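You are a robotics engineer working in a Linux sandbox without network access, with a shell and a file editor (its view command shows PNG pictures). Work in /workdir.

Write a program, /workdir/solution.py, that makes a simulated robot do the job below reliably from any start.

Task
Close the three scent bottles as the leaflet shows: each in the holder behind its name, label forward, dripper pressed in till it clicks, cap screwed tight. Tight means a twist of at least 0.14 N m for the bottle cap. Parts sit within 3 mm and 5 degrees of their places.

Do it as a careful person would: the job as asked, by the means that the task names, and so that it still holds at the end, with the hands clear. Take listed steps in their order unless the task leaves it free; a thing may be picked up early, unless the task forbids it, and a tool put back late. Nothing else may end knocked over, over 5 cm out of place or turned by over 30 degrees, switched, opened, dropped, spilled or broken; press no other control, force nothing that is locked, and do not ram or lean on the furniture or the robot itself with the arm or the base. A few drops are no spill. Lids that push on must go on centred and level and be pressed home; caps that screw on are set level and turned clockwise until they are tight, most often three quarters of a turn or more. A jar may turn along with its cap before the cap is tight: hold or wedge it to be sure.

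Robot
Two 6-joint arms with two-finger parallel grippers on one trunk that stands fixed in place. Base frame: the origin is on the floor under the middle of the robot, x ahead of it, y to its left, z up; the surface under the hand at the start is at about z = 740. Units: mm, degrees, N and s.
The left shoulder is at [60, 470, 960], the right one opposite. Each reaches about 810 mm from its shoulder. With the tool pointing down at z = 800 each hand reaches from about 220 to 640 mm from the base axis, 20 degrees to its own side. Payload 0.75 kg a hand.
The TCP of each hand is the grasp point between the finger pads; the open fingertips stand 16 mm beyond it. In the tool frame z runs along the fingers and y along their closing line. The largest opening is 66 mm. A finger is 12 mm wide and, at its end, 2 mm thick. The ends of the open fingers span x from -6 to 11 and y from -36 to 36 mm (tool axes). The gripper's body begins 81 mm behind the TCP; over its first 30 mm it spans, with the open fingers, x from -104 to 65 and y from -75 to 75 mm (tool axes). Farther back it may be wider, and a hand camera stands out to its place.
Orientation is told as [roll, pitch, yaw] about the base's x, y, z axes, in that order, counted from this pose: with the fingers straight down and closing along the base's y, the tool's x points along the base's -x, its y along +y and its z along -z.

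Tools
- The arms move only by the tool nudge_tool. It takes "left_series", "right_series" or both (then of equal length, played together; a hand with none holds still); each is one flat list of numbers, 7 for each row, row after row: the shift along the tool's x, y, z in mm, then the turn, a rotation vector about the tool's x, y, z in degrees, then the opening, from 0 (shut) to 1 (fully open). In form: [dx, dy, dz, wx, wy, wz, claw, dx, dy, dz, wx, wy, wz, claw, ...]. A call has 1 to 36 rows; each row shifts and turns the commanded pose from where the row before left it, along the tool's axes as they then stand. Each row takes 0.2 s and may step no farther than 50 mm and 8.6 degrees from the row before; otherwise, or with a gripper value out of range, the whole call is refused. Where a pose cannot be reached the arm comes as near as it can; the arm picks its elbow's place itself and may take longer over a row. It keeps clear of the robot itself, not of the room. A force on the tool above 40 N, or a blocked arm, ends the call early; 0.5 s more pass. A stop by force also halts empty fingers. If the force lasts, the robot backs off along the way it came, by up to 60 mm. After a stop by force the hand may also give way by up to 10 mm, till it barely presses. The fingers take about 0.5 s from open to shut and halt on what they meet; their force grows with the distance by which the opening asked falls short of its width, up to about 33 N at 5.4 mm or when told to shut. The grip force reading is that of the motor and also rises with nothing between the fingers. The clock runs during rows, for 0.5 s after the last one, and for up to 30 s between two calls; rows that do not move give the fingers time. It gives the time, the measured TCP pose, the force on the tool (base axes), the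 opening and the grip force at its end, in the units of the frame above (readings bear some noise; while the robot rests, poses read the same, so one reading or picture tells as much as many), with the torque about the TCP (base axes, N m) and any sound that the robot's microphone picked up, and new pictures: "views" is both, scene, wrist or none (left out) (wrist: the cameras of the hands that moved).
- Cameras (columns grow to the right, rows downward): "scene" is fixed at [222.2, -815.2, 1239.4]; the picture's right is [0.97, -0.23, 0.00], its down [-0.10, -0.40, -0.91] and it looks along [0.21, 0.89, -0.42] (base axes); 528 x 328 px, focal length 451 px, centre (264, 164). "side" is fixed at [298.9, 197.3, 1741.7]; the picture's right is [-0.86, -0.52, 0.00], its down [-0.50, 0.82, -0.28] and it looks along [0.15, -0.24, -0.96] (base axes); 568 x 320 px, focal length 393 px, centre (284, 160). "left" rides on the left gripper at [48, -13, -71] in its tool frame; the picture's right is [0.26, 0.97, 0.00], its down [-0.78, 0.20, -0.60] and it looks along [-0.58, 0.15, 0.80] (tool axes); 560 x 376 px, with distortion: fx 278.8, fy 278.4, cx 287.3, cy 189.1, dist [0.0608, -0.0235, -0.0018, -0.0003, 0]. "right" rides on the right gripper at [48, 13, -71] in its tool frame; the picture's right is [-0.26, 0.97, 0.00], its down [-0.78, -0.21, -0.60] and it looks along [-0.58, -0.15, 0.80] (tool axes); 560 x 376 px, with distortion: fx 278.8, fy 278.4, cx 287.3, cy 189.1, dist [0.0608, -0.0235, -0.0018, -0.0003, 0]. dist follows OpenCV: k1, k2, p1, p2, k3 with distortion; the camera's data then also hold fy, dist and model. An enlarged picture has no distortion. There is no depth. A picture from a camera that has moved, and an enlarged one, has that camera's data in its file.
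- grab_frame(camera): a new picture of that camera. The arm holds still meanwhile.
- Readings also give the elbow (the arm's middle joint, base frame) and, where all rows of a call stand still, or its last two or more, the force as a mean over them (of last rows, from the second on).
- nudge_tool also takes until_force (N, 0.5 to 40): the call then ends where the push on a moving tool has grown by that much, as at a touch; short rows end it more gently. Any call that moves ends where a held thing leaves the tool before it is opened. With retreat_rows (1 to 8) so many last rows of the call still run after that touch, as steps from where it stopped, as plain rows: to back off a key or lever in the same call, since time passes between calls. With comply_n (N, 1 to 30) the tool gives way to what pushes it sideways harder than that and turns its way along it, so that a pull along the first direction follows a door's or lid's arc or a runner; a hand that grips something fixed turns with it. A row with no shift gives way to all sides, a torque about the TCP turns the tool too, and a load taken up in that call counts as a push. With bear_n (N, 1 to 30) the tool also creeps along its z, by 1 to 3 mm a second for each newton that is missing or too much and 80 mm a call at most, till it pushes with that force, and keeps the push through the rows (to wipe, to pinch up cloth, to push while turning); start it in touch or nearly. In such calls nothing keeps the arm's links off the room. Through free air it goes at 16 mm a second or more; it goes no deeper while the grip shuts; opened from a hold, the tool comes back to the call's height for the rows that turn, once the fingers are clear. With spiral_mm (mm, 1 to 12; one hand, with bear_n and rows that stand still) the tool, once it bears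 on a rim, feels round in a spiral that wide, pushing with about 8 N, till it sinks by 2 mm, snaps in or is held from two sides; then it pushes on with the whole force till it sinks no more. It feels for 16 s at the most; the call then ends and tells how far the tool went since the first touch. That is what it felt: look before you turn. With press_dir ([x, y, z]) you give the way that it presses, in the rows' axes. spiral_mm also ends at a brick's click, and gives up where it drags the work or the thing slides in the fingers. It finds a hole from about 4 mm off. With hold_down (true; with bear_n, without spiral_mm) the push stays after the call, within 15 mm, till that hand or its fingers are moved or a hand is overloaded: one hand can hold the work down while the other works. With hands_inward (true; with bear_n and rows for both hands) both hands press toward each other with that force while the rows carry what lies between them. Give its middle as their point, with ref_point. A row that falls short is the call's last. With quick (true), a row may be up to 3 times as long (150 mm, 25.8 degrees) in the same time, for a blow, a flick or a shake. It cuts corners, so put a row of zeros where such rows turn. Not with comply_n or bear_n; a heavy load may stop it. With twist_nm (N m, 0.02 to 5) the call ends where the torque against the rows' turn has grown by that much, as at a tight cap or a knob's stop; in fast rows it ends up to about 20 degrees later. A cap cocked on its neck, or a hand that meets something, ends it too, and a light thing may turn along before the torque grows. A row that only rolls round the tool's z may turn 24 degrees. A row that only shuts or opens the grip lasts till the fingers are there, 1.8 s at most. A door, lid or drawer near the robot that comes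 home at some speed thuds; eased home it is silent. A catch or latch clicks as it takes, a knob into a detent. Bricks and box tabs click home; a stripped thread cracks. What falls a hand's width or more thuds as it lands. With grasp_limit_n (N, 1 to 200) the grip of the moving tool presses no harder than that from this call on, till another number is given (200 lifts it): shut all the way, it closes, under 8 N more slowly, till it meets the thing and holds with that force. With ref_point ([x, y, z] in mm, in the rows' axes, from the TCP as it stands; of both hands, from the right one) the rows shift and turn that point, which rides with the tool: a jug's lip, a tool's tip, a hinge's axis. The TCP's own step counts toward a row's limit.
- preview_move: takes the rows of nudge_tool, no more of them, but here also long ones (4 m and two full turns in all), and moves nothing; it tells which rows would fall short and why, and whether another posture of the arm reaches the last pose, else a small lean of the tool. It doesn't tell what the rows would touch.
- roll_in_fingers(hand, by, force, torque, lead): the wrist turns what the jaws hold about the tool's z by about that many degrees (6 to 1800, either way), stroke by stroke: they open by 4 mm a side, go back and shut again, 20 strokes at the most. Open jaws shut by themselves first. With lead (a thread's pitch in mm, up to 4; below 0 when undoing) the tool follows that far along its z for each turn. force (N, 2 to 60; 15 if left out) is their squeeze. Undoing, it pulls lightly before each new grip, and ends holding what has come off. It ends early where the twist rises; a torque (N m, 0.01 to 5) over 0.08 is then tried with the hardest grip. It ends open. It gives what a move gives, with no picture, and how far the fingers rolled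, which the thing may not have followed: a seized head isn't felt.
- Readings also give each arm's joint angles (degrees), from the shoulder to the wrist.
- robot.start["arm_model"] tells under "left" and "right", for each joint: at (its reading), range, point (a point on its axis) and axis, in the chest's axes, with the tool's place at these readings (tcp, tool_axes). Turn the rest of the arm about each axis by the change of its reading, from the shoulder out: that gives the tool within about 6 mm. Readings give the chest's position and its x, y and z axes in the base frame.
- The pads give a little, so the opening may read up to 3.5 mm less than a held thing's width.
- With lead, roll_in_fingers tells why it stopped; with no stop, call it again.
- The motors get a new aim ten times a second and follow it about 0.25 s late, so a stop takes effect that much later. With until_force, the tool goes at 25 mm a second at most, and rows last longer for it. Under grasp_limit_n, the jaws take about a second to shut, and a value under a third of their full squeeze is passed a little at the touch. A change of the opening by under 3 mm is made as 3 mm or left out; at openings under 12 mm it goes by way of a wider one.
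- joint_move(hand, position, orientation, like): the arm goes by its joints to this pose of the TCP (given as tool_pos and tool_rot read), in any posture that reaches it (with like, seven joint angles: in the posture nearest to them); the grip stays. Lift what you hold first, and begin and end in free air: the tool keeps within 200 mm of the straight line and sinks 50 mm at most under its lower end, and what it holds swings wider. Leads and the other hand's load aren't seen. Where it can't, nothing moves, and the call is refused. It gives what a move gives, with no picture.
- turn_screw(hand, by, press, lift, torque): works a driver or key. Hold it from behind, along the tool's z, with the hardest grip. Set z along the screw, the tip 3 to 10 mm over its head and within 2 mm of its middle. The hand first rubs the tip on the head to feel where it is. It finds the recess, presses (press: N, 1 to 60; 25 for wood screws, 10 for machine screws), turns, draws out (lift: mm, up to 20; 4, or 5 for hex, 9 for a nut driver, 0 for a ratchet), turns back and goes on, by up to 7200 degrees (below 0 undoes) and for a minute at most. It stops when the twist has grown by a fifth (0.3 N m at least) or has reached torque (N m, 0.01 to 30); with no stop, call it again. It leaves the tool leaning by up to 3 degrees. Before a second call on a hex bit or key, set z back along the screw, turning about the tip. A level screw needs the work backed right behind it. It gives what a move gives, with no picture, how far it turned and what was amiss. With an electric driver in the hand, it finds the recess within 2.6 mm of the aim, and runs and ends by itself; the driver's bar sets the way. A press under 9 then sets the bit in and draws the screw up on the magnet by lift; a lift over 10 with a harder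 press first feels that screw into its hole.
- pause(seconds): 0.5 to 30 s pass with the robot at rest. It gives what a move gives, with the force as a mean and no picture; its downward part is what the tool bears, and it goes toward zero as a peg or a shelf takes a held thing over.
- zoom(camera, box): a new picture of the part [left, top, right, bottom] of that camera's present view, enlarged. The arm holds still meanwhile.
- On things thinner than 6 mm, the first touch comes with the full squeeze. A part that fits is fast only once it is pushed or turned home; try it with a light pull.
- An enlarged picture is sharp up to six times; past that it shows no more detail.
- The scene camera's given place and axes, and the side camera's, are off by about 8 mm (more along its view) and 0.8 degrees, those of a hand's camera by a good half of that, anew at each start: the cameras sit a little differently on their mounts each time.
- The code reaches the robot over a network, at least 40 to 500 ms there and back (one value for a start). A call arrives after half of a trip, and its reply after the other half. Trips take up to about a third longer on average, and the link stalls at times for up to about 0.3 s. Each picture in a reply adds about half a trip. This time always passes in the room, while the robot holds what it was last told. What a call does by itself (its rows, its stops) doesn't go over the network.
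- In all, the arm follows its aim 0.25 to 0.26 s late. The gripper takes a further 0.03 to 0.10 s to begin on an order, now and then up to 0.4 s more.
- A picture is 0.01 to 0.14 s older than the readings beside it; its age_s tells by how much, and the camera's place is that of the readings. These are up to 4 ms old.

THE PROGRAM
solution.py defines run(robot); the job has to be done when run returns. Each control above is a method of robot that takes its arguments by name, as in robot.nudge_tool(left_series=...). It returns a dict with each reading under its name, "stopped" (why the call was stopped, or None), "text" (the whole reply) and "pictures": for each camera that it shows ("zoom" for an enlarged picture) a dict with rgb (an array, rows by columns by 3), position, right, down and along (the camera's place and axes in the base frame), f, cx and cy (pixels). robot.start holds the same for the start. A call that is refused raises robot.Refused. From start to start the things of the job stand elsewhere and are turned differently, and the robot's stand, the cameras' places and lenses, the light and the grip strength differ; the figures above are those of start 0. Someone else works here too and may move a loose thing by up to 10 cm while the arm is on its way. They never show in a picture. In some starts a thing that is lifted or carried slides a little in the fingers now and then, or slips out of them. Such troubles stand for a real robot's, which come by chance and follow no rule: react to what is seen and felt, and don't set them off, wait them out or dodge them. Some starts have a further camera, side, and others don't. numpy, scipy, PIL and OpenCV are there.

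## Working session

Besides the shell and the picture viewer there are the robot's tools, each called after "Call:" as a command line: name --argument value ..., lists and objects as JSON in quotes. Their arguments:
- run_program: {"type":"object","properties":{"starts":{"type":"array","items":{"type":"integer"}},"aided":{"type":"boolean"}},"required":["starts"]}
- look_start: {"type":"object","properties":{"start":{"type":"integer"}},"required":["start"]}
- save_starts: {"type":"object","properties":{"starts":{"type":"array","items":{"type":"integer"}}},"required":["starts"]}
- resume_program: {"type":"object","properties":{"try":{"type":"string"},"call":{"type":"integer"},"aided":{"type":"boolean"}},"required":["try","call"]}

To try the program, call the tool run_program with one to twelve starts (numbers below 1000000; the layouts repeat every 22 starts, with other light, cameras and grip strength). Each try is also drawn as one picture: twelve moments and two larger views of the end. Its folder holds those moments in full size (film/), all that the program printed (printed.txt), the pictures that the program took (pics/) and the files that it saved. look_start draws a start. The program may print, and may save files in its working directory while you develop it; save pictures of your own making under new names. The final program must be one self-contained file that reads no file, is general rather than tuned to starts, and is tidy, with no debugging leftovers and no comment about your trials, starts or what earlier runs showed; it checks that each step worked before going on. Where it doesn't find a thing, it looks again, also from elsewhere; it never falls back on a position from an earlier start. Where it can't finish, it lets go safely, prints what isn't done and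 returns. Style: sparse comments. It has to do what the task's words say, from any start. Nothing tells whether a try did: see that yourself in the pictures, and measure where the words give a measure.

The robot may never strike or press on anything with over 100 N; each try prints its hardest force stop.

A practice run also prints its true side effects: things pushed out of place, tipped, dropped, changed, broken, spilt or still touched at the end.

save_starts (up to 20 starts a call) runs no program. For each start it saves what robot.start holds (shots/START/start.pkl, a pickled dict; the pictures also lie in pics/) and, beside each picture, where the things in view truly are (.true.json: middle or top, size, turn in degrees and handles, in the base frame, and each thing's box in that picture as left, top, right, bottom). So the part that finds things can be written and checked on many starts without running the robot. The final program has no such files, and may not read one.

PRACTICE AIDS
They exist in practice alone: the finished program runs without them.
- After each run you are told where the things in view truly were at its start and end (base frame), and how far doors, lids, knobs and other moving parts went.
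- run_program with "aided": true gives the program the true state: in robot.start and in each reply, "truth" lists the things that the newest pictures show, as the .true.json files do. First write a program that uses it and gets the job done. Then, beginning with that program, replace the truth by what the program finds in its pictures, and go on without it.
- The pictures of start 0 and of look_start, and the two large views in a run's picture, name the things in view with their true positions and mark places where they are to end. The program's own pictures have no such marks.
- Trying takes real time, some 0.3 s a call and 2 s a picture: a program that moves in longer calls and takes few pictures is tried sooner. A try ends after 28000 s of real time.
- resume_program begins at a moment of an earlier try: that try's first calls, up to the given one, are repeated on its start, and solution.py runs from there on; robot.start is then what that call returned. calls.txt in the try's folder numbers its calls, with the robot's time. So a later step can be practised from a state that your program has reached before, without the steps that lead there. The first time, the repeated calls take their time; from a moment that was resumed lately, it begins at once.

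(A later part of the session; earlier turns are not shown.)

View /tmp/m.png

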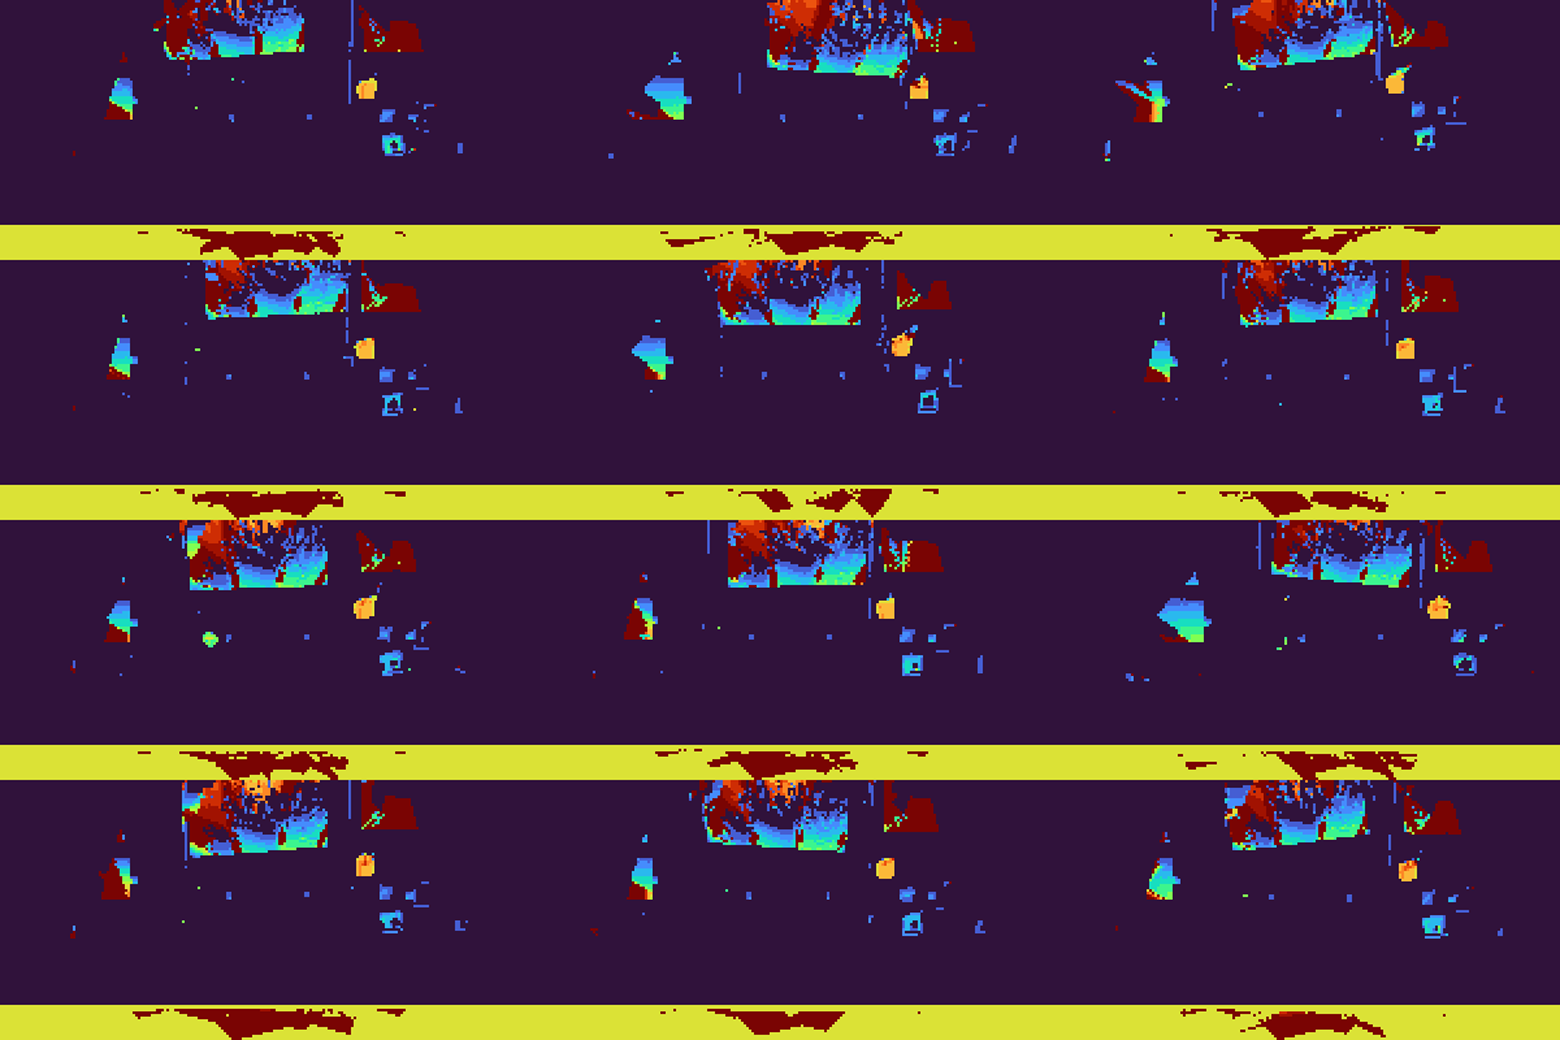

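```bash
cd /workdir && wc -l src/*.py dev/*.py && cat src/a_base.py src/b_shapes.py
```

```text
    89 src/a_base.py
   140 src/b_shapes.py
   196 src/c_view.py
   283 src/d_arm.py
   117 src/e_calib.py
   140 src/e_find.py
    68 src/f_cell.py
    21 dev/an6.py
    15 dev/an7.py
    29 dev/base0.py
     6 dev/build.py
     9 dev/cal1.py
    13 dev/col0.py
  1033 dev/core.py
    17 dev/cover.py
    67 dev/dbg.py
    26 dev/det0.py
    19 dev/fing0.py
    36 dev/fing1.py
    10 dev/fing2.py
    33 dev/fit0.py
    33 dev/fit1.py
    18 dev/hand0.py
    16 dev/hand1.py
    30 dev/hold0.py
    26 dev/kin0.py
    21 dev/lib.py
    11 dev/mont.py
    76 dev/pnp0.py
    41 dev/shapefit.py
    19 dev/t1.py
    40 dev/t2.py
    20 dev/t3.py
    23 dev/t4.py
    39 dev/t5.py
    40 dev/t6.py
    29 dev/t7.py
    15 dev/t8.py
    17 dev/t9.py
    29 dev/vis0.py
    37 dev/x1.py
  2947 total
"""Seat three scent bottles in their holder, press in the drippers and screw on the caps."""
import itertools

import cv2
import numpy as np
from scipy import ndimage
from scipy.optimize import least_squares
from scipy.spatial.transform import Rotation

TABLE = 740.0
UP = np.array([0.0, 0.0, 1.0])
TOOL_DOWN = np.diag([-1.0, 1.0, -1.0])
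SCENTS = ("spearmint", "eucalyptus", "rosemary")


class Trouble(Exception):
    """A step did not work out."""


# ---------------------------------------------------------------- geometry

def vec(*values):
    return np.array(values, float)


def norm(v):
    return np.linalg.norm(v, axis=-1)


def unit(v):
    return v / np.maximum(norm(v), 1e-9)[..., None]


def wrap(angle, period=360.0):
    return (angle + period / 2) % period - period / 2


def turn(degrees):
    return Rotation.from_rotvec(degrees, degrees=True).as_matrix()


def turn_of(matrix):
    return Rotation.from_matrix(matrix).as_rotvec(degrees=True)


def heading_of(v):
    return np.degrees(np.arctan2(v[..., 1], v[..., 0]))


def tool_axes(heading, tilt):
    """Fingers leaning by tilt from straight down towards heading, their closing line level."""
    heading, tilt = np.broadcast_arrays(heading, tilt)
    angles = np.stack([-tilt, heading], -1).reshape(-1, 2)
    return (Rotation.from_euler("yz", angles, degrees=True).as_matrix() @ TOOL_DOWN).reshape(heading.shape + (3, 3))


class Pose:
    def __init__(self, R=np.eye(3), p=(0, 0, 0)):
        self.R, self.p = np.array(R, float), np.array(p, float)

    def __matmul__(self, other):
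        return Pose(self.R @ other.R, self.R @ other.p + self.p)

    def __call__(self, points):
        return points @ self.R.T + self.p

    def inv(self):
        return Pose(self.R.T, -self.p @ self.R)

    def shifted(self, shift):
        return Pose(self.R, self.p + shift)

    def turned(self, degrees, pivot):
        Q = turn(degrees)
        return Pose(Q @ self.R, Q @ (self.p - pivot) + pivot)

    @property
    def yaw(self):
        return float(heading_of(self.R[:, 0]))

    @property
    def lean(self):
        return float(np.degrees(np.arccos(np.clip(self.R[2, 2], -1, 1))))


def standing(x, y, z=TABLE, yaw=0.0):
    return Pose(turn(UP * yaw), (x, y, z))


# ---------------------------------------------------------------- shapes

DARK, AMBER, PALE = vec(-0.7, -0.7, 0), vec(-0.2, -0.9, -0.4), vec(-0.3, 0.1, 1.0)
TAG_COLOURS = (vec(-1, 1, 0), vec(-1, 0, 1), vec(1, -1.2, 0))


def ring(radius, z, n=40):
    a = np.arange(n) * 2 * np.pi / n
    return np.c_[radius * np.cos(a), radius * np.sin(a), np.full(n, z)]


def lathe(*profile):
    return np.vstack([ring(radius, z) for radius, z in profile])


def box(x, y, z):
    return np.array(list(itertools.product(x, y, z)), float)


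def rounded_box(half, height, r):
    ball = unit(np.array([v for v in itertools.product((0, 0.5, 1), repeat=3) if max(v) == 1]))
    corner = ball * r + vec(half - r, half - r, height / 2 - r)
    return np.vstack([corner * s for s in box((-1, 1), (-1, 1), (-1, 1))]) + UP * height / 2


def rectangle_mark(centre, u, v, colour, step=4.0):
    """Edge samples of a flat patch with half sides u and v, seen from the side of u x v."""
    points, outward = [], []
    for a, b in ((u, v), (-u, v), (v, u), (-v, u)):
        along = np.linspace(2.5 - norm(b), norm(b) - 2.5, int(2 * norm(b) / step))
        points += [centre + a + s * unit(b) for s in along]
        outward += [unit(a)] * len(along)
    return np.array(points), np.array(outward), unit(np.cross(u, v)), colour


def circle_mark(radius, z, colour):
    return ring(radius, z, 28), ring(1, 0, 28), UP, colour


class Shape:
    """Convex parts that make the outline, and flat marks on the surface."""

    def __init__(self, parts, colour=None, marks=()):
        self.parts, self.colour, self.marks = parts, colour, list(marks)
        self.points = np.vstack(parts)
        self.middle = (self.points.min(0) + self.points.max(0)) / 2
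        self.height = self.points[:, 2].max()


HOLDER_HEIGHT, POCKET_PITCH, POCKET_HALF, TAG_AHEAD = 30.0, 72.0, 20.8, 37.0
POCKET_FLOOR, BOTTLE_HEIGHT, PLUG_LENGTH, CAP_LOOSE, CAP_TIGHT = 8.0, 96.0, 12.0, 88.8, 81.3


def holder_shape(order):
    marks = []
    for slot, scent in enumerate(order):
        y = (1 - slot) * POCKET_PITCH
        marks.append(rectangle_mark(vec(-TAG_AHEAD, y, HOLDER_HEIGHT + 0.3), vec(11.05, 0, 0), vec(0, 33, 0),
                                    TAG_COLOURS[scent]))
        marks.append(rectangle_mark(vec(0, y, HOLDER_HEIGHT), vec(POCKET_HALF, 0, 0), vec(0, POCKET_HALF, 0), DARK))
    return Shape([box((-52, 34), (-108, 108), (0, HOLDER_HEIGHT))], marks=marks)


def bottle_shape(scent=None):
    """The label is on the -x face."""
    marks = [circle_mark(7.5, BOTTLE_HEIGHT, DARK)]
    if scent is not None:
        marks.append(rectangle_mark(vec(-20.1, 0, 47.7), vec(0, 0, 20), vec(0, 16, 0), LABEL_COLOURS[scent]))
    parts = [rounded_box(20, 74, 4), lathe((18, 74), (10.7, 80)),
             lathe((10.7, 80), (11.2, 84), (11.2, 94), (10.7, BOTTLE_HEIGHT))]
    return Shape(parts, AMBER, marks)


LABEL_COLOURS = (vec(-0.5, 1, 0), vec(-0.5, 0, 1), vec(1, 0, 0))
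CAP = Shape([lathe((15.2, 0), (15.2, 28.7), (14.1, 29.8))], DARK)
DRIPPER = Shape([lathe((6.2, 0), (7.2, 1.5), (7.2, 12)), lathe((10.4, 12), (10.4, 18)), lathe((4.1, 18), (2.8, 24))], PALE)
FINGER_EDGES = np.array([[[8.5, 1.7, 16], [14.9, 14.3, -14]], [[8.5, 0, 16], [-1.5, 0, 16]],
                         [[-1.5, 0, 16], [-11.2, 2.5, -14]]])
FINGER = np.array([[8.5, 0, 16], [-1.5, 0, 16], [8.5, 1.7, 16], [-1.5, 1.7, 16], [14.9, 14.3, -14], [-11.2, 14.3, -14],
                   [22.5, 3.5, -50], [-23, 5.5, -50], [22.5, 26, -50], [-23, 26, -50]])
FINGER_ROOT = box(np.linspace(-25, 25, 6), (4, 26), (-50, -58, -66, -74, -81))


def finger_parts(opening):
    return [(part + vec(0, opening / 2, 0)) * vec(1, side, 1) for side in (-1, 1) for part in (FINGER, FINGER_ROOT)]


def block(x, y, z, step=14.0):
    """Points on the surface of a box."""
    points = box(*[np.linspace(a, b, int(abs(b - a) / step) + 2) for a, b in (x, y, z)])
    return points[((points == points.min(0)) | (points == points.max(0))).any(1)]


HAND_BODY = np.vstack([block((-18, 18), (-76, 76), (-104, -80)), block((24, 66), (-26, 26), (-100, -70)),
                       block((-105, -30), (-28, 28), (-126, -92), 20), block((-36, 36), (-36, 36), (-235, -125), 30)])


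def finger_points(opening):
    edges = [(0, 4), (2, 4), (1, 5), (3, 5), (4, 8), (5, 9), (0, 6), (1, 7), (0, 1), (8, 9)]
    points = np.vstack([np.linspace(FINGER[a], FINGER[b], 5) for a, b in edges] + [FINGER_ROOT[::3]])
    return np.vstack([(points + vec(0, opening / 2, 0)) * vec(1, side, 1) for side in (-1, 1)])


class Body:
    """A shape at a pose; slack is the doubt in its turn (degrees) and place (mm), about its pivot and along axes."""

    def __init__(self, shape, pose, slack=(0,) * 6, pivot=None, axes=np.eye(3)):
        self.shape, self.pose, self.slack, self.axes = shape, pose, np.array(slack, float), axes
        self.pivot = shape.middle if pivot is None else pivot
        self.match, self.seen = 0.0, 0

    def solids(self):
        return [self.pose(part) for part in self.shape.parts]

    @property
    def centre(self):
        return self.pose(self.shape.middle)

    def loosen(self, slack, pivot=None, axes=np.eye(3)):
        self.slack, self.axes = np.array(slack, float), axes
        self.pivot = self.shape.middle if pivot is None else pivot

    def surroundings(self, margin):
        return self.pose(box(*zip(self.shape.points.min(0) - margin, self.shape.points.max(0) + margin)))


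SHAPES = {"bottle": bottle_shape(), "dripper": DRIPPER, "cap": CAP}


class Part(Body):
    """A bottle, dripper or cap; slot is the pocket it has gone to."""

    def __init__(self, kind, pose):
        super().__init__(SHAPES[kind], pose)
        self.kind, self.slot, self.scent = kind, None, None

    @property
    def upright(self):
        return self.pose.lean < 12
```

```bash
cd /workdir && cat src/c_view.py src/d_arm.py
```

```text
# ---------------------------------------------------------------- pictures and model fitting

def camera_pose(picture):
    axes = np.array([picture["right"], picture["down"], picture["along"]]).T
    return Pose(Rotation.from_matrix(axes).as_matrix(), picture["position"])


def sample(image, uv, border=0.0):
    flat = np.ascontiguousarray(uv, np.float32).reshape(-1, 2)
    size = len(flat)
    grid = np.pad(flat, ((0, -size % 512 + 512), (0, 0))).reshape(-1, 512, 2)
    out = cv2.remap(image, grid, None, cv2.INTER_LINEAR, borderValue=(border,) * 3)
    return out.reshape(-1, *image.shape[2:])[:size].reshape(uv.shape[:-1] + image.shape[2:])


def depth_inside(polygon, points):
    """How far the points lie inside a convex polygon; negative outside."""
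    side = unit(np.roll(polygon, -1, 0) - polygon)
    inward = np.c_[-side[:, 1], side[:, 0]]
    return (points @ inward.T - (polygon * inward).sum(1)).min(1)


class View:
    """A picture with its camera's pose; screens are solids, such as fingers, that spoil edges."""

    def __init__(self, picture, pose=None, slack=(0,) * 6, screens=()):
        self.rgb = np.asarray(picture["rgb"])
        self.image = cv2.GaussianBlur(self.rgb.astype(np.float32), (0, 0), 0.7)
        self.focal = vec(picture["f"], picture.get("fy") or picture["f"])
        self.centre = vec(picture["cx"], picture["cy"])
        self.size = vec(self.rgb.shape[1], self.rgb.shape[0])
        dist = picture.get("dist")
        self.dist = None if dist is None else np.array(dist, float)
        self.pose = pose or camera_pose(picture)
        self.slack, self.screens = np.array(slack, float), list(screens)

    def flat(self, points):
        local = (points - self.pose.p) @ self.pose.R
        return local[..., :2] / np.maximum(local[..., 2:], 1e-3)

    def depth(self, points):
        return (points - self.pose.p) @ self.pose.R[:, 2]

    def pixel(self, xy):
        xy = np.clip(xy, -30, 30)
        if self.dist is not None:
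            k1, k2, p1, p2 = self.dist[:4]
            x, y = np.clip(xy[..., 0], -2, 2), np.clip(xy[..., 1], -2, 2)
            r2 = np.minimum(x * x + y * y, 2.2)
            xy = xy * (1 + k1 * r2 + k2 * r2 * r2)[..., None] + np.stack(
                [2 * p1 * x * y + p2 * (r2 + 2 * x * x), p1 * (r2 + 2 * y * y) + 2 * p2 * x * y], -1)
        return xy * self.focal + self.centre

    def project(self, points):
        return self.pixel(self.flat(points))

    def within(self, uv, margin=2.0):
        return ((uv >= margin) & (uv <= self.size - 1 - margin)).all(-1)

    def hull(self, points):
        """The outline of a convex solid, and the points that make it."""
        points = points[self.depth(points) > 3]
        if len(points) < 4:
            return None, None
        xy = self.flat(points)
        index = cv2.convexHull((xy * 1000).astype(np.float32), returnPoints=False)[:, 0]
        index = index[norm(xy[index] - xy[np.roll(index, 1)]) > 1e-6]
        return (xy[index], points[index]) if len(index) > 2 else (None, None)

    def mask(self, solids, grow=2):
        out = np.zeros(self.rgb.shape[:2], np.uint8)
        for solid in solids:
            polygon, _ = self.hull(solid)
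            if polygon is not None:
                dense = polygon[:, None] + np.linspace(0, 1, 8)[:-1, None] * (np.roll(polygon, -1, 0) - polygon)[:, None]
                cv2.fillPoly(out, [np.round(self.pixel(dense.reshape(-1, 2))).astype(np.int32)], 1)
        return cv2.dilate(out, np.ones((2 * grow + 1,) * 2, np.uint8)) > 0


def outline_samples(view, body, others, spacing):
    """Visible edge samples of a body: points, outward directions in the picture, colour weights."""
    hulls = [view.hull(solid) for solid in body.solids()]
    if any(polygon is None for polygon, _ in hulls):
        return None
    margin = 1.5 / view.focal[0]
    points, outward, colours = [np.zeros((0, 3))], [np.zeros((0, 2))], [np.zeros((0, 3))]
    for k, (polygon, corners) in enumerate(hulls if body.shape.colour is not None else ()):
        side = np.roll(polygon, -1, 0) - polygon
        ends = np.cumsum(norm(side)) * view.focal[0]
        at = np.linspace(0, ends[-1], int(np.clip(ends[-1] / spacing, 12, 140)), endpoint=False)
        i = np.searchsorted(ends, at, side="right")
        share = 1 - (ends[i] - at) / (norm(side)[i] * view.focal[0])
        found = corners[i] + share[:, None] * (np.roll(corners, -1, 0)[i] - corners[i])
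        keep = np.ones(len(found), bool)
        for other, _ in hulls[:k] + hulls[k + 1:]:
            keep &= depth_inside(other, view.flat(found)) < -margin
        points.append(found[keep])
        outward.append(unit(side[i][keep])[:, ::-1] * vec(1, -1))
        colours.append(np.tile(body.shape.colour, (keep.sum(), 1)))
    for where, out, facing, colour in body.shape.marks:
        where, out, facing = body.pose(where), out @ body.pose.R.T, body.pose.R @ facing
        if unit(view.pose.p - where.mean(0)) @ facing > 0.22:
            xy = view.flat(where)
            across = unit(view.flat(where + 0.2 * np.cross(out, facing)) - xy)[:, ::-1] * vec(1, -1)
            points.append(where)
            outward.append(across * np.sign(((view.flat(where + 0.2 * out) - xy) * across).sum(1))[:, None])
            colours.append(np.tile(colour, (len(where), 1)))
    points, outward, colours = np.vstack(points), np.vstack(outward), np.vstack(colours)
    xy = view.flat(points)
    keep = view.within(view.pixel(xy), 4)
    for polygon, distance in others:
        if keep.any():
            keep &= (depth_inside(polygon, xy) < -2.5 * margin) | (view.depth(points) < distance)
    return (points[keep], outward[keep], colours[keep]) if keep.sum() > 3 else None


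def find_edges(view, uv, outward, colours, reach):
    """Offsets along the normals to the best colour step, and how clear each step is."""
    steps = np.arange(-np.ceil(reach) - 1.5, np.ceil(reach) + 1.6, 0.5)
    tangent = outward[:, ::-1] * vec(1, -1)
    grid = (uv[:, None, None] + steps[:, None, None] * outward[:, None, None]
            + vec(-1.2, 0, 1.2)[:, None] * tangent[:, None, None])
    profile = sample(view.image, np.clip(grid, 0, view.size - 1)).mean(2)
    change = (profile[:, :-3] - profile[:, 3:]) / (profile.mean((1, 2)) + 25)[:, None, None]
    score = np.maximum((change * colours[:, None]).sum(2), 0.35 * norm(change))
    at = (steps[:-3] + steps[3:]) / 2
    peak = np.zeros(score.shape, bool)
    peak[:, 1:-1] = (score[:, 1:-1] >= score[:, :-2]) & (score[:, 1:-1] > score[:, 2:])
    worth = np.where(peak, np.sqrt(score) * np.exp(-0.4 * (at / reach) ** 2), 0)
    rows, i = np.arange(len(uv)), np.clip(worth.argmax(1), 1, len(at) - 2)
    before, best, after = score[rows, i - 1], score[rows, i], score[rows, i + 1]
    offset = at[i] + 0.25 * np.clip((before - after) / np.minimum(before - 2 * best + after, -1e-6), -1, 1)
    return offset, np.where(peak[rows, i], np.clip((best - 0.02) / 0.06, 0, 1), 0)


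def edge_rows(view, points, outward):
    """Change of the edge offsets for a shift of the points, in pixels for each mm."""
    uv = view.project(points)
    return np.stack([((view.project(points + 0.1 * axis) - uv) * outward).sum(1) * 10 for axis in np.eye(3)], 1)


def adjust(views, bodies, reaches=(4, 2.5, 1.5, 1, 1), blockers=()):
    """Move bodies and cameras, each within its slack, till the models lie on the pictures' edges."""
    items = list(bodies) + list(views)
    anchor = bodies[0].pose(bodies[0].pivot)
    slack = np.concatenate([item.slack for item in items])
    axes = [body.axes for body in bodies] + [np.eye(3)] * len(views)
    free = slack > 0
    moved = np.zeros(len(slack))
    for reach in reaches:
        pivots = [body.pose(body.pivot) for body in bodies] + [anchor] * len(views)
        rows, offsets, weights, scales, owners = [], [], [], [], []
        for v, view in enumerate(views, len(bodies)):
            screens = [(view.hull(solid)[0], -1e9, None) for solid in view.screens]
            screens += [(view.hull(solid)[0], view.depth(solid.mean(0)), body)
                        for body in list(bodies) + list(blockers) for solid in body.solids()]
            for b, body in enumerate(bodies):
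                others = [(polygon, far) for polygon, far, owner in screens if polygon is not None and owner is not body]
                found = outline_samples(view, body, others, 5.0)
                if found is None:
                    continue
                points, outward, colours = found
                zoom = view.focal[0] / np.median(view.depth(points))
                offset, clear = find_edges(view, view.project(points), outward, colours, np.clip(reach * zoom, 2, 30))
                shift = edge_rows(view, points, outward)
                row = np.zeros((len(points), len(slack)))
                for k, sign in ((b, 1), (v, -1)):
                    swing = np.radians(np.cross(points - pivots[k], shift))
                    row[:, 6 * k:6 * k + 6] = sign * np.c_[swing @ axes[k], shift @ axes[k]]
                rows.append(row[:, free])
                offsets.append(offset)
                weights.append(clear)
                scales.append(np.full(len(points), 0.35 + 0.1 * zoom))
                owners.append(np.full(len(points), b))
        for body in bodies:
            body.match, body.seen = 0.0, 0
        if not rows:
            return
        A, r, clear, scale, owner = (np.concatenate(x) for x in (rows, offsets, weights, scales, owners))
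        step = np.zeros(len(slack))
        rest = r
        for soft in max(reach, 1) * vec(2, 1.5, 1, 0.8, 0.7, 0.6) if free.any() else ():
            w = 0.25 * clear / scale ** 2 / (1 + (rest / (scale * soft * 1.5)) ** 2) ** 1.5
            prior = slack[free] ** -2
            step[free] = np.linalg.solve((A.T * w) @ A + np.diag(prior), (A.T * w) @ r - prior * moved[free])
            rest = r - A @ step[free]
        moved += step
        for k, item in enumerate(items):
            twist, shift = step[6 * k:6 * k + 6].reshape(2, 3) @ axes[k].T
            item.pose = item.pose.turned(twist, pivots[k]).shifted(shift)
        good = (np.abs(rest) < 2 * scale) * clear
        for b, body in enumerate(bodies):
            body.seen = int((owner == b).sum())
            body.match = float(good[owner == b].mean()) if body.seen else 0.0


# ---------------------------------------------------------------- arms

JOINTS = [0, 1, 3, 4, 5, 6]
STIFFNESS = np.radians(vec(43, 265, 227, 10, 37, 10))
WRIST_TO_TCP, UPPER_ARM, UPPER_ARM_BEND, FOREARM, MAX_OPENING = 200.0, 305.8, 11.23, 300.0, 66.0
ERROR_SLACK = np.r_[[2.5] * 6, 0.1, 0.15, 0.3, 0.7, 0.7, 0.3, [5.0] * 3, [0.6] * 3, [8.0] * 3, [0.8] * 3]


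class Arm:
    """One arm. Poses are true ones; error holds what calibration found between them and the readings."""

    def __init__(self, robot, side):
        self.robot, self.side, self.sign = robot, side, 1 if side == "left" else -1
        start = robot.start
        model = start["arm_model"][side]
        chest = Pose(np.array(start["chest axes"]).T, start["chest position"])
        self.zero = np.array(model["at"])[JOINTS]
        self.pivots = chest(np.array(model["point"])[JOINTS])
        self.axes = unit(np.array(model["axis"])[JOINTS] @ chest.R.T)
        self.crosses = np.array([np.cross(np.eye(3), axis) for axis in self.axes])
        self.home = chest @ Pose(Rotation.from_matrix(np.array(model["tool_axes"]).T).as_matrix(), model["tcp"])
        self.first_picture = start["pictures"][side]
        self.mount = self.home.inv() @ camera_pose(self.first_picture)
        self.set_error(np.zeros(len(ERROR_SLACK)))
        self.lag = {1: vec(0.2, 0.6, 0.45, 0.25, 0.3, 0.35), -1: -vec(0.2, 1.7, 0.45, 0.25, 0.3, 0.35)}
        self.q = self.zero.copy()
        self.read(start)
        self.command, self.aim = self.q.copy(), self.chain(self.q)[0]
        self.claw, self.lost_aim = min(self.opening / MAX_OPENING, 1.0), False
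        self.held = None

    # kinematics

    def set_error(self, error):
        self.error = error
        self.base = Pose().turned(error[9:12], self.pivots[1]).shifted(error[12:15])
        self.camera = Pose(turn(error[15:18]) @ self.mount.R, self.mount.p + error[18:21])
        self.shoulder = self.base(self.pivots[1])

    def chain(self, q):
        """The tool's pose as the readings have it, with each joint's pivot and axis."""
        angle = np.radians(q - self.zero)[:, None, None]
        turns = np.eye(3) + np.sin(angle) * self.crosses + (1 - np.cos(angle)) * (self.crosses @ self.crosses)
        R, p = np.eye(3), np.zeros(3)
        pivots, axes = np.empty((6, 3)), np.empty((6, 3))
        for j in range(6):
            pivots[j], axes[j] = R @ self.pivots[j] + p, R @ self.axes[j]
            R = R @ turns[j]
            p = pivots[j] - R @ self.pivots[j]
        return Pose(R @ self.home.R, R @ self.home.p + p), pivots, axes

    def jacobian(self, q):
        tool, pivots, axes = self.chain(q)
        return np.vstack([np.cross(axes, tool.p - pivots).T, axes.T])

    def weight_torques(self, q):
        tool, pivots, axes = self.chain(q)
        centres = np.array([(pivots[1] + 2 * pivots[2]) / 3, (pivots[2] + pivots[4]) / 2, (pivots[4] + tool.p) / 2])
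        return vec(*[np.cross((centres[k:] - pivots[j]).sum(0), -0.008 * UP) @ axes[j]
                     for k, j in enumerate((1, 2, 4))])

    def forward(self, q, torques=None):
        true = q + self.error[:6]
        true[[1, 2, 4]] += self.error[6:9] * (self.weight_torques(q) if torques is None else torques)
        return self.base @ self.chain(true)[0] @ Pose(p=self.error[21:24])

    def solve(self, pose, q, forward=None):
        q = np.array(q, float)
        for _ in range(25):
            now = (forward or self.forward)(q)
            miss = np.r_[(pose.p - now.p) / 200, np.radians(turn_of(pose.R @ now.R.T))]
            if np.abs(miss).max() < 3e-5:
                return q
            J = self.jacobian(q) / vec(200, 200, 200, 1, 1, 1)[:, None]
            step = np.degrees(np.linalg.solve(J.T @ J + 1e-5 * np.eye(6), J.T @ miss))
            q += step * min(1, 15 / np.abs(step).max())
        raise Trouble(f"the {self.side} arm cannot reach {pose.p.round()}")

    def posture(self, p, R):
        """Joint angles, elbow up and wrist bent down, for tool poses; also the wrist's distance from the shoulder."""
        wrist = p - WRIST_TO_TCP * R[..., 2] - self.shoulder
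        span = norm(wrist)
        reach = np.clip(span, 50, UPPER_ARM + FOREARM - 1)
        azimuth, drop = heading_of(wrist), np.degrees(np.arccos(wrist[..., 2] / span))
        upper = drop - np.degrees(np.arccos((reach ** 2 + UPPER_ARM ** 2 - FOREARM ** 2) / (2 * reach * UPPER_ARM)))
        fore = drop + np.degrees(np.arccos((reach ** 2 + FOREARM ** 2 - UPPER_ARM ** 2) / (2 * reach * FOREARM)))
        W = np.swapaxes(tool_axes(azimuth, 180 - fore), -1, -2) @ R
        roll, spin = heading_of(W[..., 2]), np.degrees(np.arctan2(W[..., 2, 1], -W[..., 2, 0]))
        pitch = np.degrees(np.arccos(np.clip(W[..., 2, 2], -1, 1)))
        shoulder = upper - UPPER_ARM_BEND
        q = np.stack([-self.sign * azimuth, shoulder, fore - shoulder, -self.sign * roll, pitch, -self.sign * spin], -1)
        return q - self.error[:6], span

    def room(self, p, R):
        """How far (mm or degrees) tool poses lie inside the arm's comfortable range; negative outside."""
        q, span = self.posture(p, R)
        return np.min([590 - span, span - 250, 2 * (q[..., 4] - 20), 2 * (115 - q[..., 4]), 120 - np.abs(q[..., 3]),
                       160 - np.abs(q[..., 5])], 0)

    # readings and rows

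    def read(self, reply):
        self.reply = reply
        angles = reply[self.side + "_tool_rot"]
        told = Pose(Rotation.from_euler("xyz", angles, degrees=True).as_matrix() @ TOOL_DOWN, reply[self.side + "_tool_pos"])
        q = np.array(reply[self.side + "_joint angles"])[JOINTS]
        J = self.jacobian(q) / vec(1, 1, 1, 0.004, 0.004, 0.004)[:, None]
        now = self.chain(q)[0]
        miss = np.r_[told.p - now.p, np.radians(turn_of(told.R @ now.R.T)) / 0.004]
        self.q = q + np.degrees(np.linalg.solve(J.T @ J + 4e3 * np.eye(6), J.T @ miss))
        self.opening, self.grip = reply[self.side + "_opening"], reply[self.side + "_finger_force"]
        self.force = np.array(reply[self.side + "_wrist_force"], float)
        self.torque = np.array(reply[self.side + "_wrist_torque"], float)

    @property
    def pose(self):
        return self.forward(self.q)

    @property
    def attitude(self):
        """Heading and tilt of the tool."""
        R = self.pose.R
        heading = float(heading_of(np.cross(R[:, 1], UP)))
        return heading, float(np.degrees(np.arctan2(R[:, 2] @ turn(UP * heading)[:, 0], -R[2, 2])))

    def send(self, commands, still=0, **options):
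        """Play joint commands as rows, one or more for each. Returns why the call stopped, or None."""
        rows, aims = [], []
        aim = self.aim
        for command in commands:
            target = self.chain(command)[0]
            shift, twist = target.p - aim.p, turn_of(aim.R.T @ target.R)
            n = int(max(norm(shift) / 45, norm(twist) / 8)) + 1
            for _ in range(n):
                rows.append([*(aim.R.T @ shift / n), *(twist / n), self.claw])
                aim = Pose(aim.R @ turn(twist / n), aim.p + shift / n)
                aims.append((aim, command))
        rows += [[0] * 6 + [self.claw]] * still
        aims += [(aim, commands[-1] if len(commands) else self.command)] * still
        for i in range(0, len(rows), 36):
            series = [float(x) for row in rows[i:i + 36] for x in row]
            self.read(self.robot.nudge_tool(**{self.side + "_series": series}, **options))
            self.aim, self.command = aims[min(i + 36, len(rows)) - 1]
            if self.reply["stopped"]:
                self.command, self.aim, self.lost_aim = self.q.copy(), self.chain(self.q)[0], True
                return self.reply["stopped"]
        return None

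    def regain_aim(self):
        """In free air, after a stop: make the commanded pose a known one again."""
        if self.lost_aim:
            aim = self.chain(self.q)[0]
            angles = Rotation.from_matrix(aim.R @ TOOL_DOWN).as_euler("xyz", degrees=True)
            try:
                reply = self.robot.joint_move(hand=self.side, position=aim.p.tolist(), orientation=angles.tolist(),
                                              like=list(self.reply[self.side + "_joint angles"]))
            except self.robot.Refused:
                return
            self.command, self.aim, self.lost_aim = self.q.copy(), aim, False
            self.read(reply)

    def edge(self, way):
        return np.where(way > 0, self.lag[1], self.lag[-1])

    def give(self, q, force=(0, 0, 0), torque=(0, 0, 0)):
        """The joint offsets that make the tool exert this force and torque."""
        return self.jacobian(q).T @ np.r_[np.array(force) / 1000, torque] / STIFFNESS

    def follow(self, poses, force=(0, 0, 0), learn=True, **options):
        """Go through the poses, a row each, leading every joint by its friction lag."""
        path = [self.q]
        for pose in poses:
            path.append(self.solve(pose, path[-1]))
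        lead = np.clip(self.command - self.q, self.lag[-1], self.lag[1])
        commands = []
        for before, q in zip(path, path[1:]):
            lead = lead + (self.edge(q - before) - lead) * np.clip(np.abs(q - before) / 0.06, 0, 1)
            commands.append(q + lead + self.give(q, force))
        stopped = self.send(commands, **options)
        if learn and not stopped and len(path) > 3:
            way = np.sign(path[-1] - path[-2])
            self.learn(way, (way * (path[-1] - path[-4]) > 0.3) & (way * (path[-1] - path[0]) > 1), 0.4)
        return stopped

    def learn(self, way, moved, rate):
        for j in np.flatnonzero(moved):
            lag = self.lag[int(way[j])]
            lag[j] += rate * (way[j] * np.clip(way[j] * (self.command[j] - self.q[j]), -0.3, 3.5) - lag[j])

    def miss(self, target, point=(0, 0, 0)):
        now, point = self.pose, np.array(point, float)
        return target(point) - now(point), turn_of(target.R @ now.R.T)

    def correct(self, target, point=(0, 0, 0), gain=(0.8, 0.8, 0.6)):
        """One step of feedback towards a pose close by."""
        now = self.pose
        shift, twist = self.miss(target, point)
        twist = 0.5 * twist * np.clip(1 - 0.4 / (norm(twist) + 1e-6), 0, 1)
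        step = self.solve(now.turned(twist, now(np.array(point, float))).shifted(shift * gain), self.q) - self.q
        command = self.command + step
        if abs(step[0]) > 0.012:
            way = int(np.sign(step[0]))
            command[0] = way * max(way * command[0], way * (self.q[0] + step[0] + 0.8 * self.lag[way][0]))
        self.check(self.send([command]))

    def settle(self, target, point=(0, 0, 0), level=0.4, height=1.5, degrees=1.0, tries=14):
        for attempt in range(tries):
            shift, twist = self.miss(target, point)
            allowed = 1 + attempt / tries
            if norm(shift[:2]) < level * allowed and abs(shift[2]) < height * allowed and norm(twist) < degrees * allowed:
                note("settled", attempt, shift, twist)
                return True
            self.correct(target, point)
        note("unsettled", shift, twist)
        return False

    def check(self, stopped):
        if stopped:
            raise Trouble(f"the {self.side} arm was stopped: {stopped}")

    def line(self, target, speed=30.0, start=None):
        """Poses on the straight way to a target, easing in and out."""
        start = start or self.pose
        shift, twist = target.p - start.p, turn_of(target.R @ start.R.T)
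        n = int(1.5 * max(norm(shift) / speed, 4 * norm(twist) / speed)) + 2
        return [Pose(turn(twist * s) @ start.R, start.p + shift * s)
                for s in 0.5 - 0.5 * np.cos(np.linspace(0, np.pi, n + 1)[1:])]

    def move(self, target, speed=30.0):
        self.check(self.follow(self.line(target, speed)))

    def route(self, start, target, speed=35.0):
        """Poses from start to target: the tip goes straight and the wrist's joints turn evenly."""
        (q0, _), (q1, _) = self.posture(start.p, start.R), self.posture(target.p, target.R)
        q0, q1 = self.solve(start, q0), self.solve(target, q1)
        n = int(1.5 * max(norm(target.p - start.p), 4 * np.abs(q1 - q0).max()) / speed) + 2
        poses = []
        for s in 0.5 - 0.5 * np.cos(np.linspace(0, np.pi, n + 1)[1:-1]):
            q, p = q0 + s * (q1 - q0), start.p + s * (target.p - start.p)
            for _ in range(4):
                R = self.forward(q).R
                pose = self.pulled_in(Pose(R, p), 595)
                q[:3] = self.posture(pose.p, R)[0][:3]
            poses.append(pose)
        return poses + [target]

    def sweep(self, p, heading, tilt, speed=35.0):
        self.check(self.follow(self.route(self.pose, Pose(tool_axes(heading, tilt), p), speed)))

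    def pulled_in(self, pose, span):
        """The pose, drawn level towards the shoulder as far as needed to bring the wrist within a span."""
        wrist = pose.p - WRIST_TO_TCP * pose.R[:, 2] - self.shoulder
        excess = norm(wrist[:2]) - np.sqrt(max(span ** 2 - wrist[2] ** 2, 1))
        return pose.shifted(-max(excess, 0) * unit(wrist * vec(1, 1, 0)))

    def set_opening(self, millimetres, **options):
        self.claw = float(np.clip(millimetres / MAX_OPENING, 0, 1))
        return self.send([], still=2, **options)

    # pictures

    def finger_solids(self):
        pose = self.pose
        return [pose(part) for part in finger_parts(self.opening)]

    def snap(self, region=None):
        """A picture of the hand's camera; enlarged to the given points, if any."""
        self.read(self.robot.pause(seconds=0.5))
        pose = self.pose @ self.camera
        if region is None:
            picture = self.robot.grab_frame(camera=self.side)["pictures"][self.side]
        else:
            whole = View(self.first_picture, pose)
            uv = np.clip(whole.project(region), 0, whole.size)
            half = np.maximum((uv.max(0) - uv.min(0)) / 2, whole.size / 10)
            centre = np.clip((uv.max(0) + uv.min(0)) / 2, half, whole.size - half)
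            frame = [int(round(x)) for x in (*(centre - half), *(centre + half))]
            picture = self.robot.zoom(camera=self.side, box=frame)["pictures"]["zoom"]
        view = View(picture, pose, screens=self.finger_solids())
        view.arm, view.q, view.opening = self, self.q, self.opening
        return view
```

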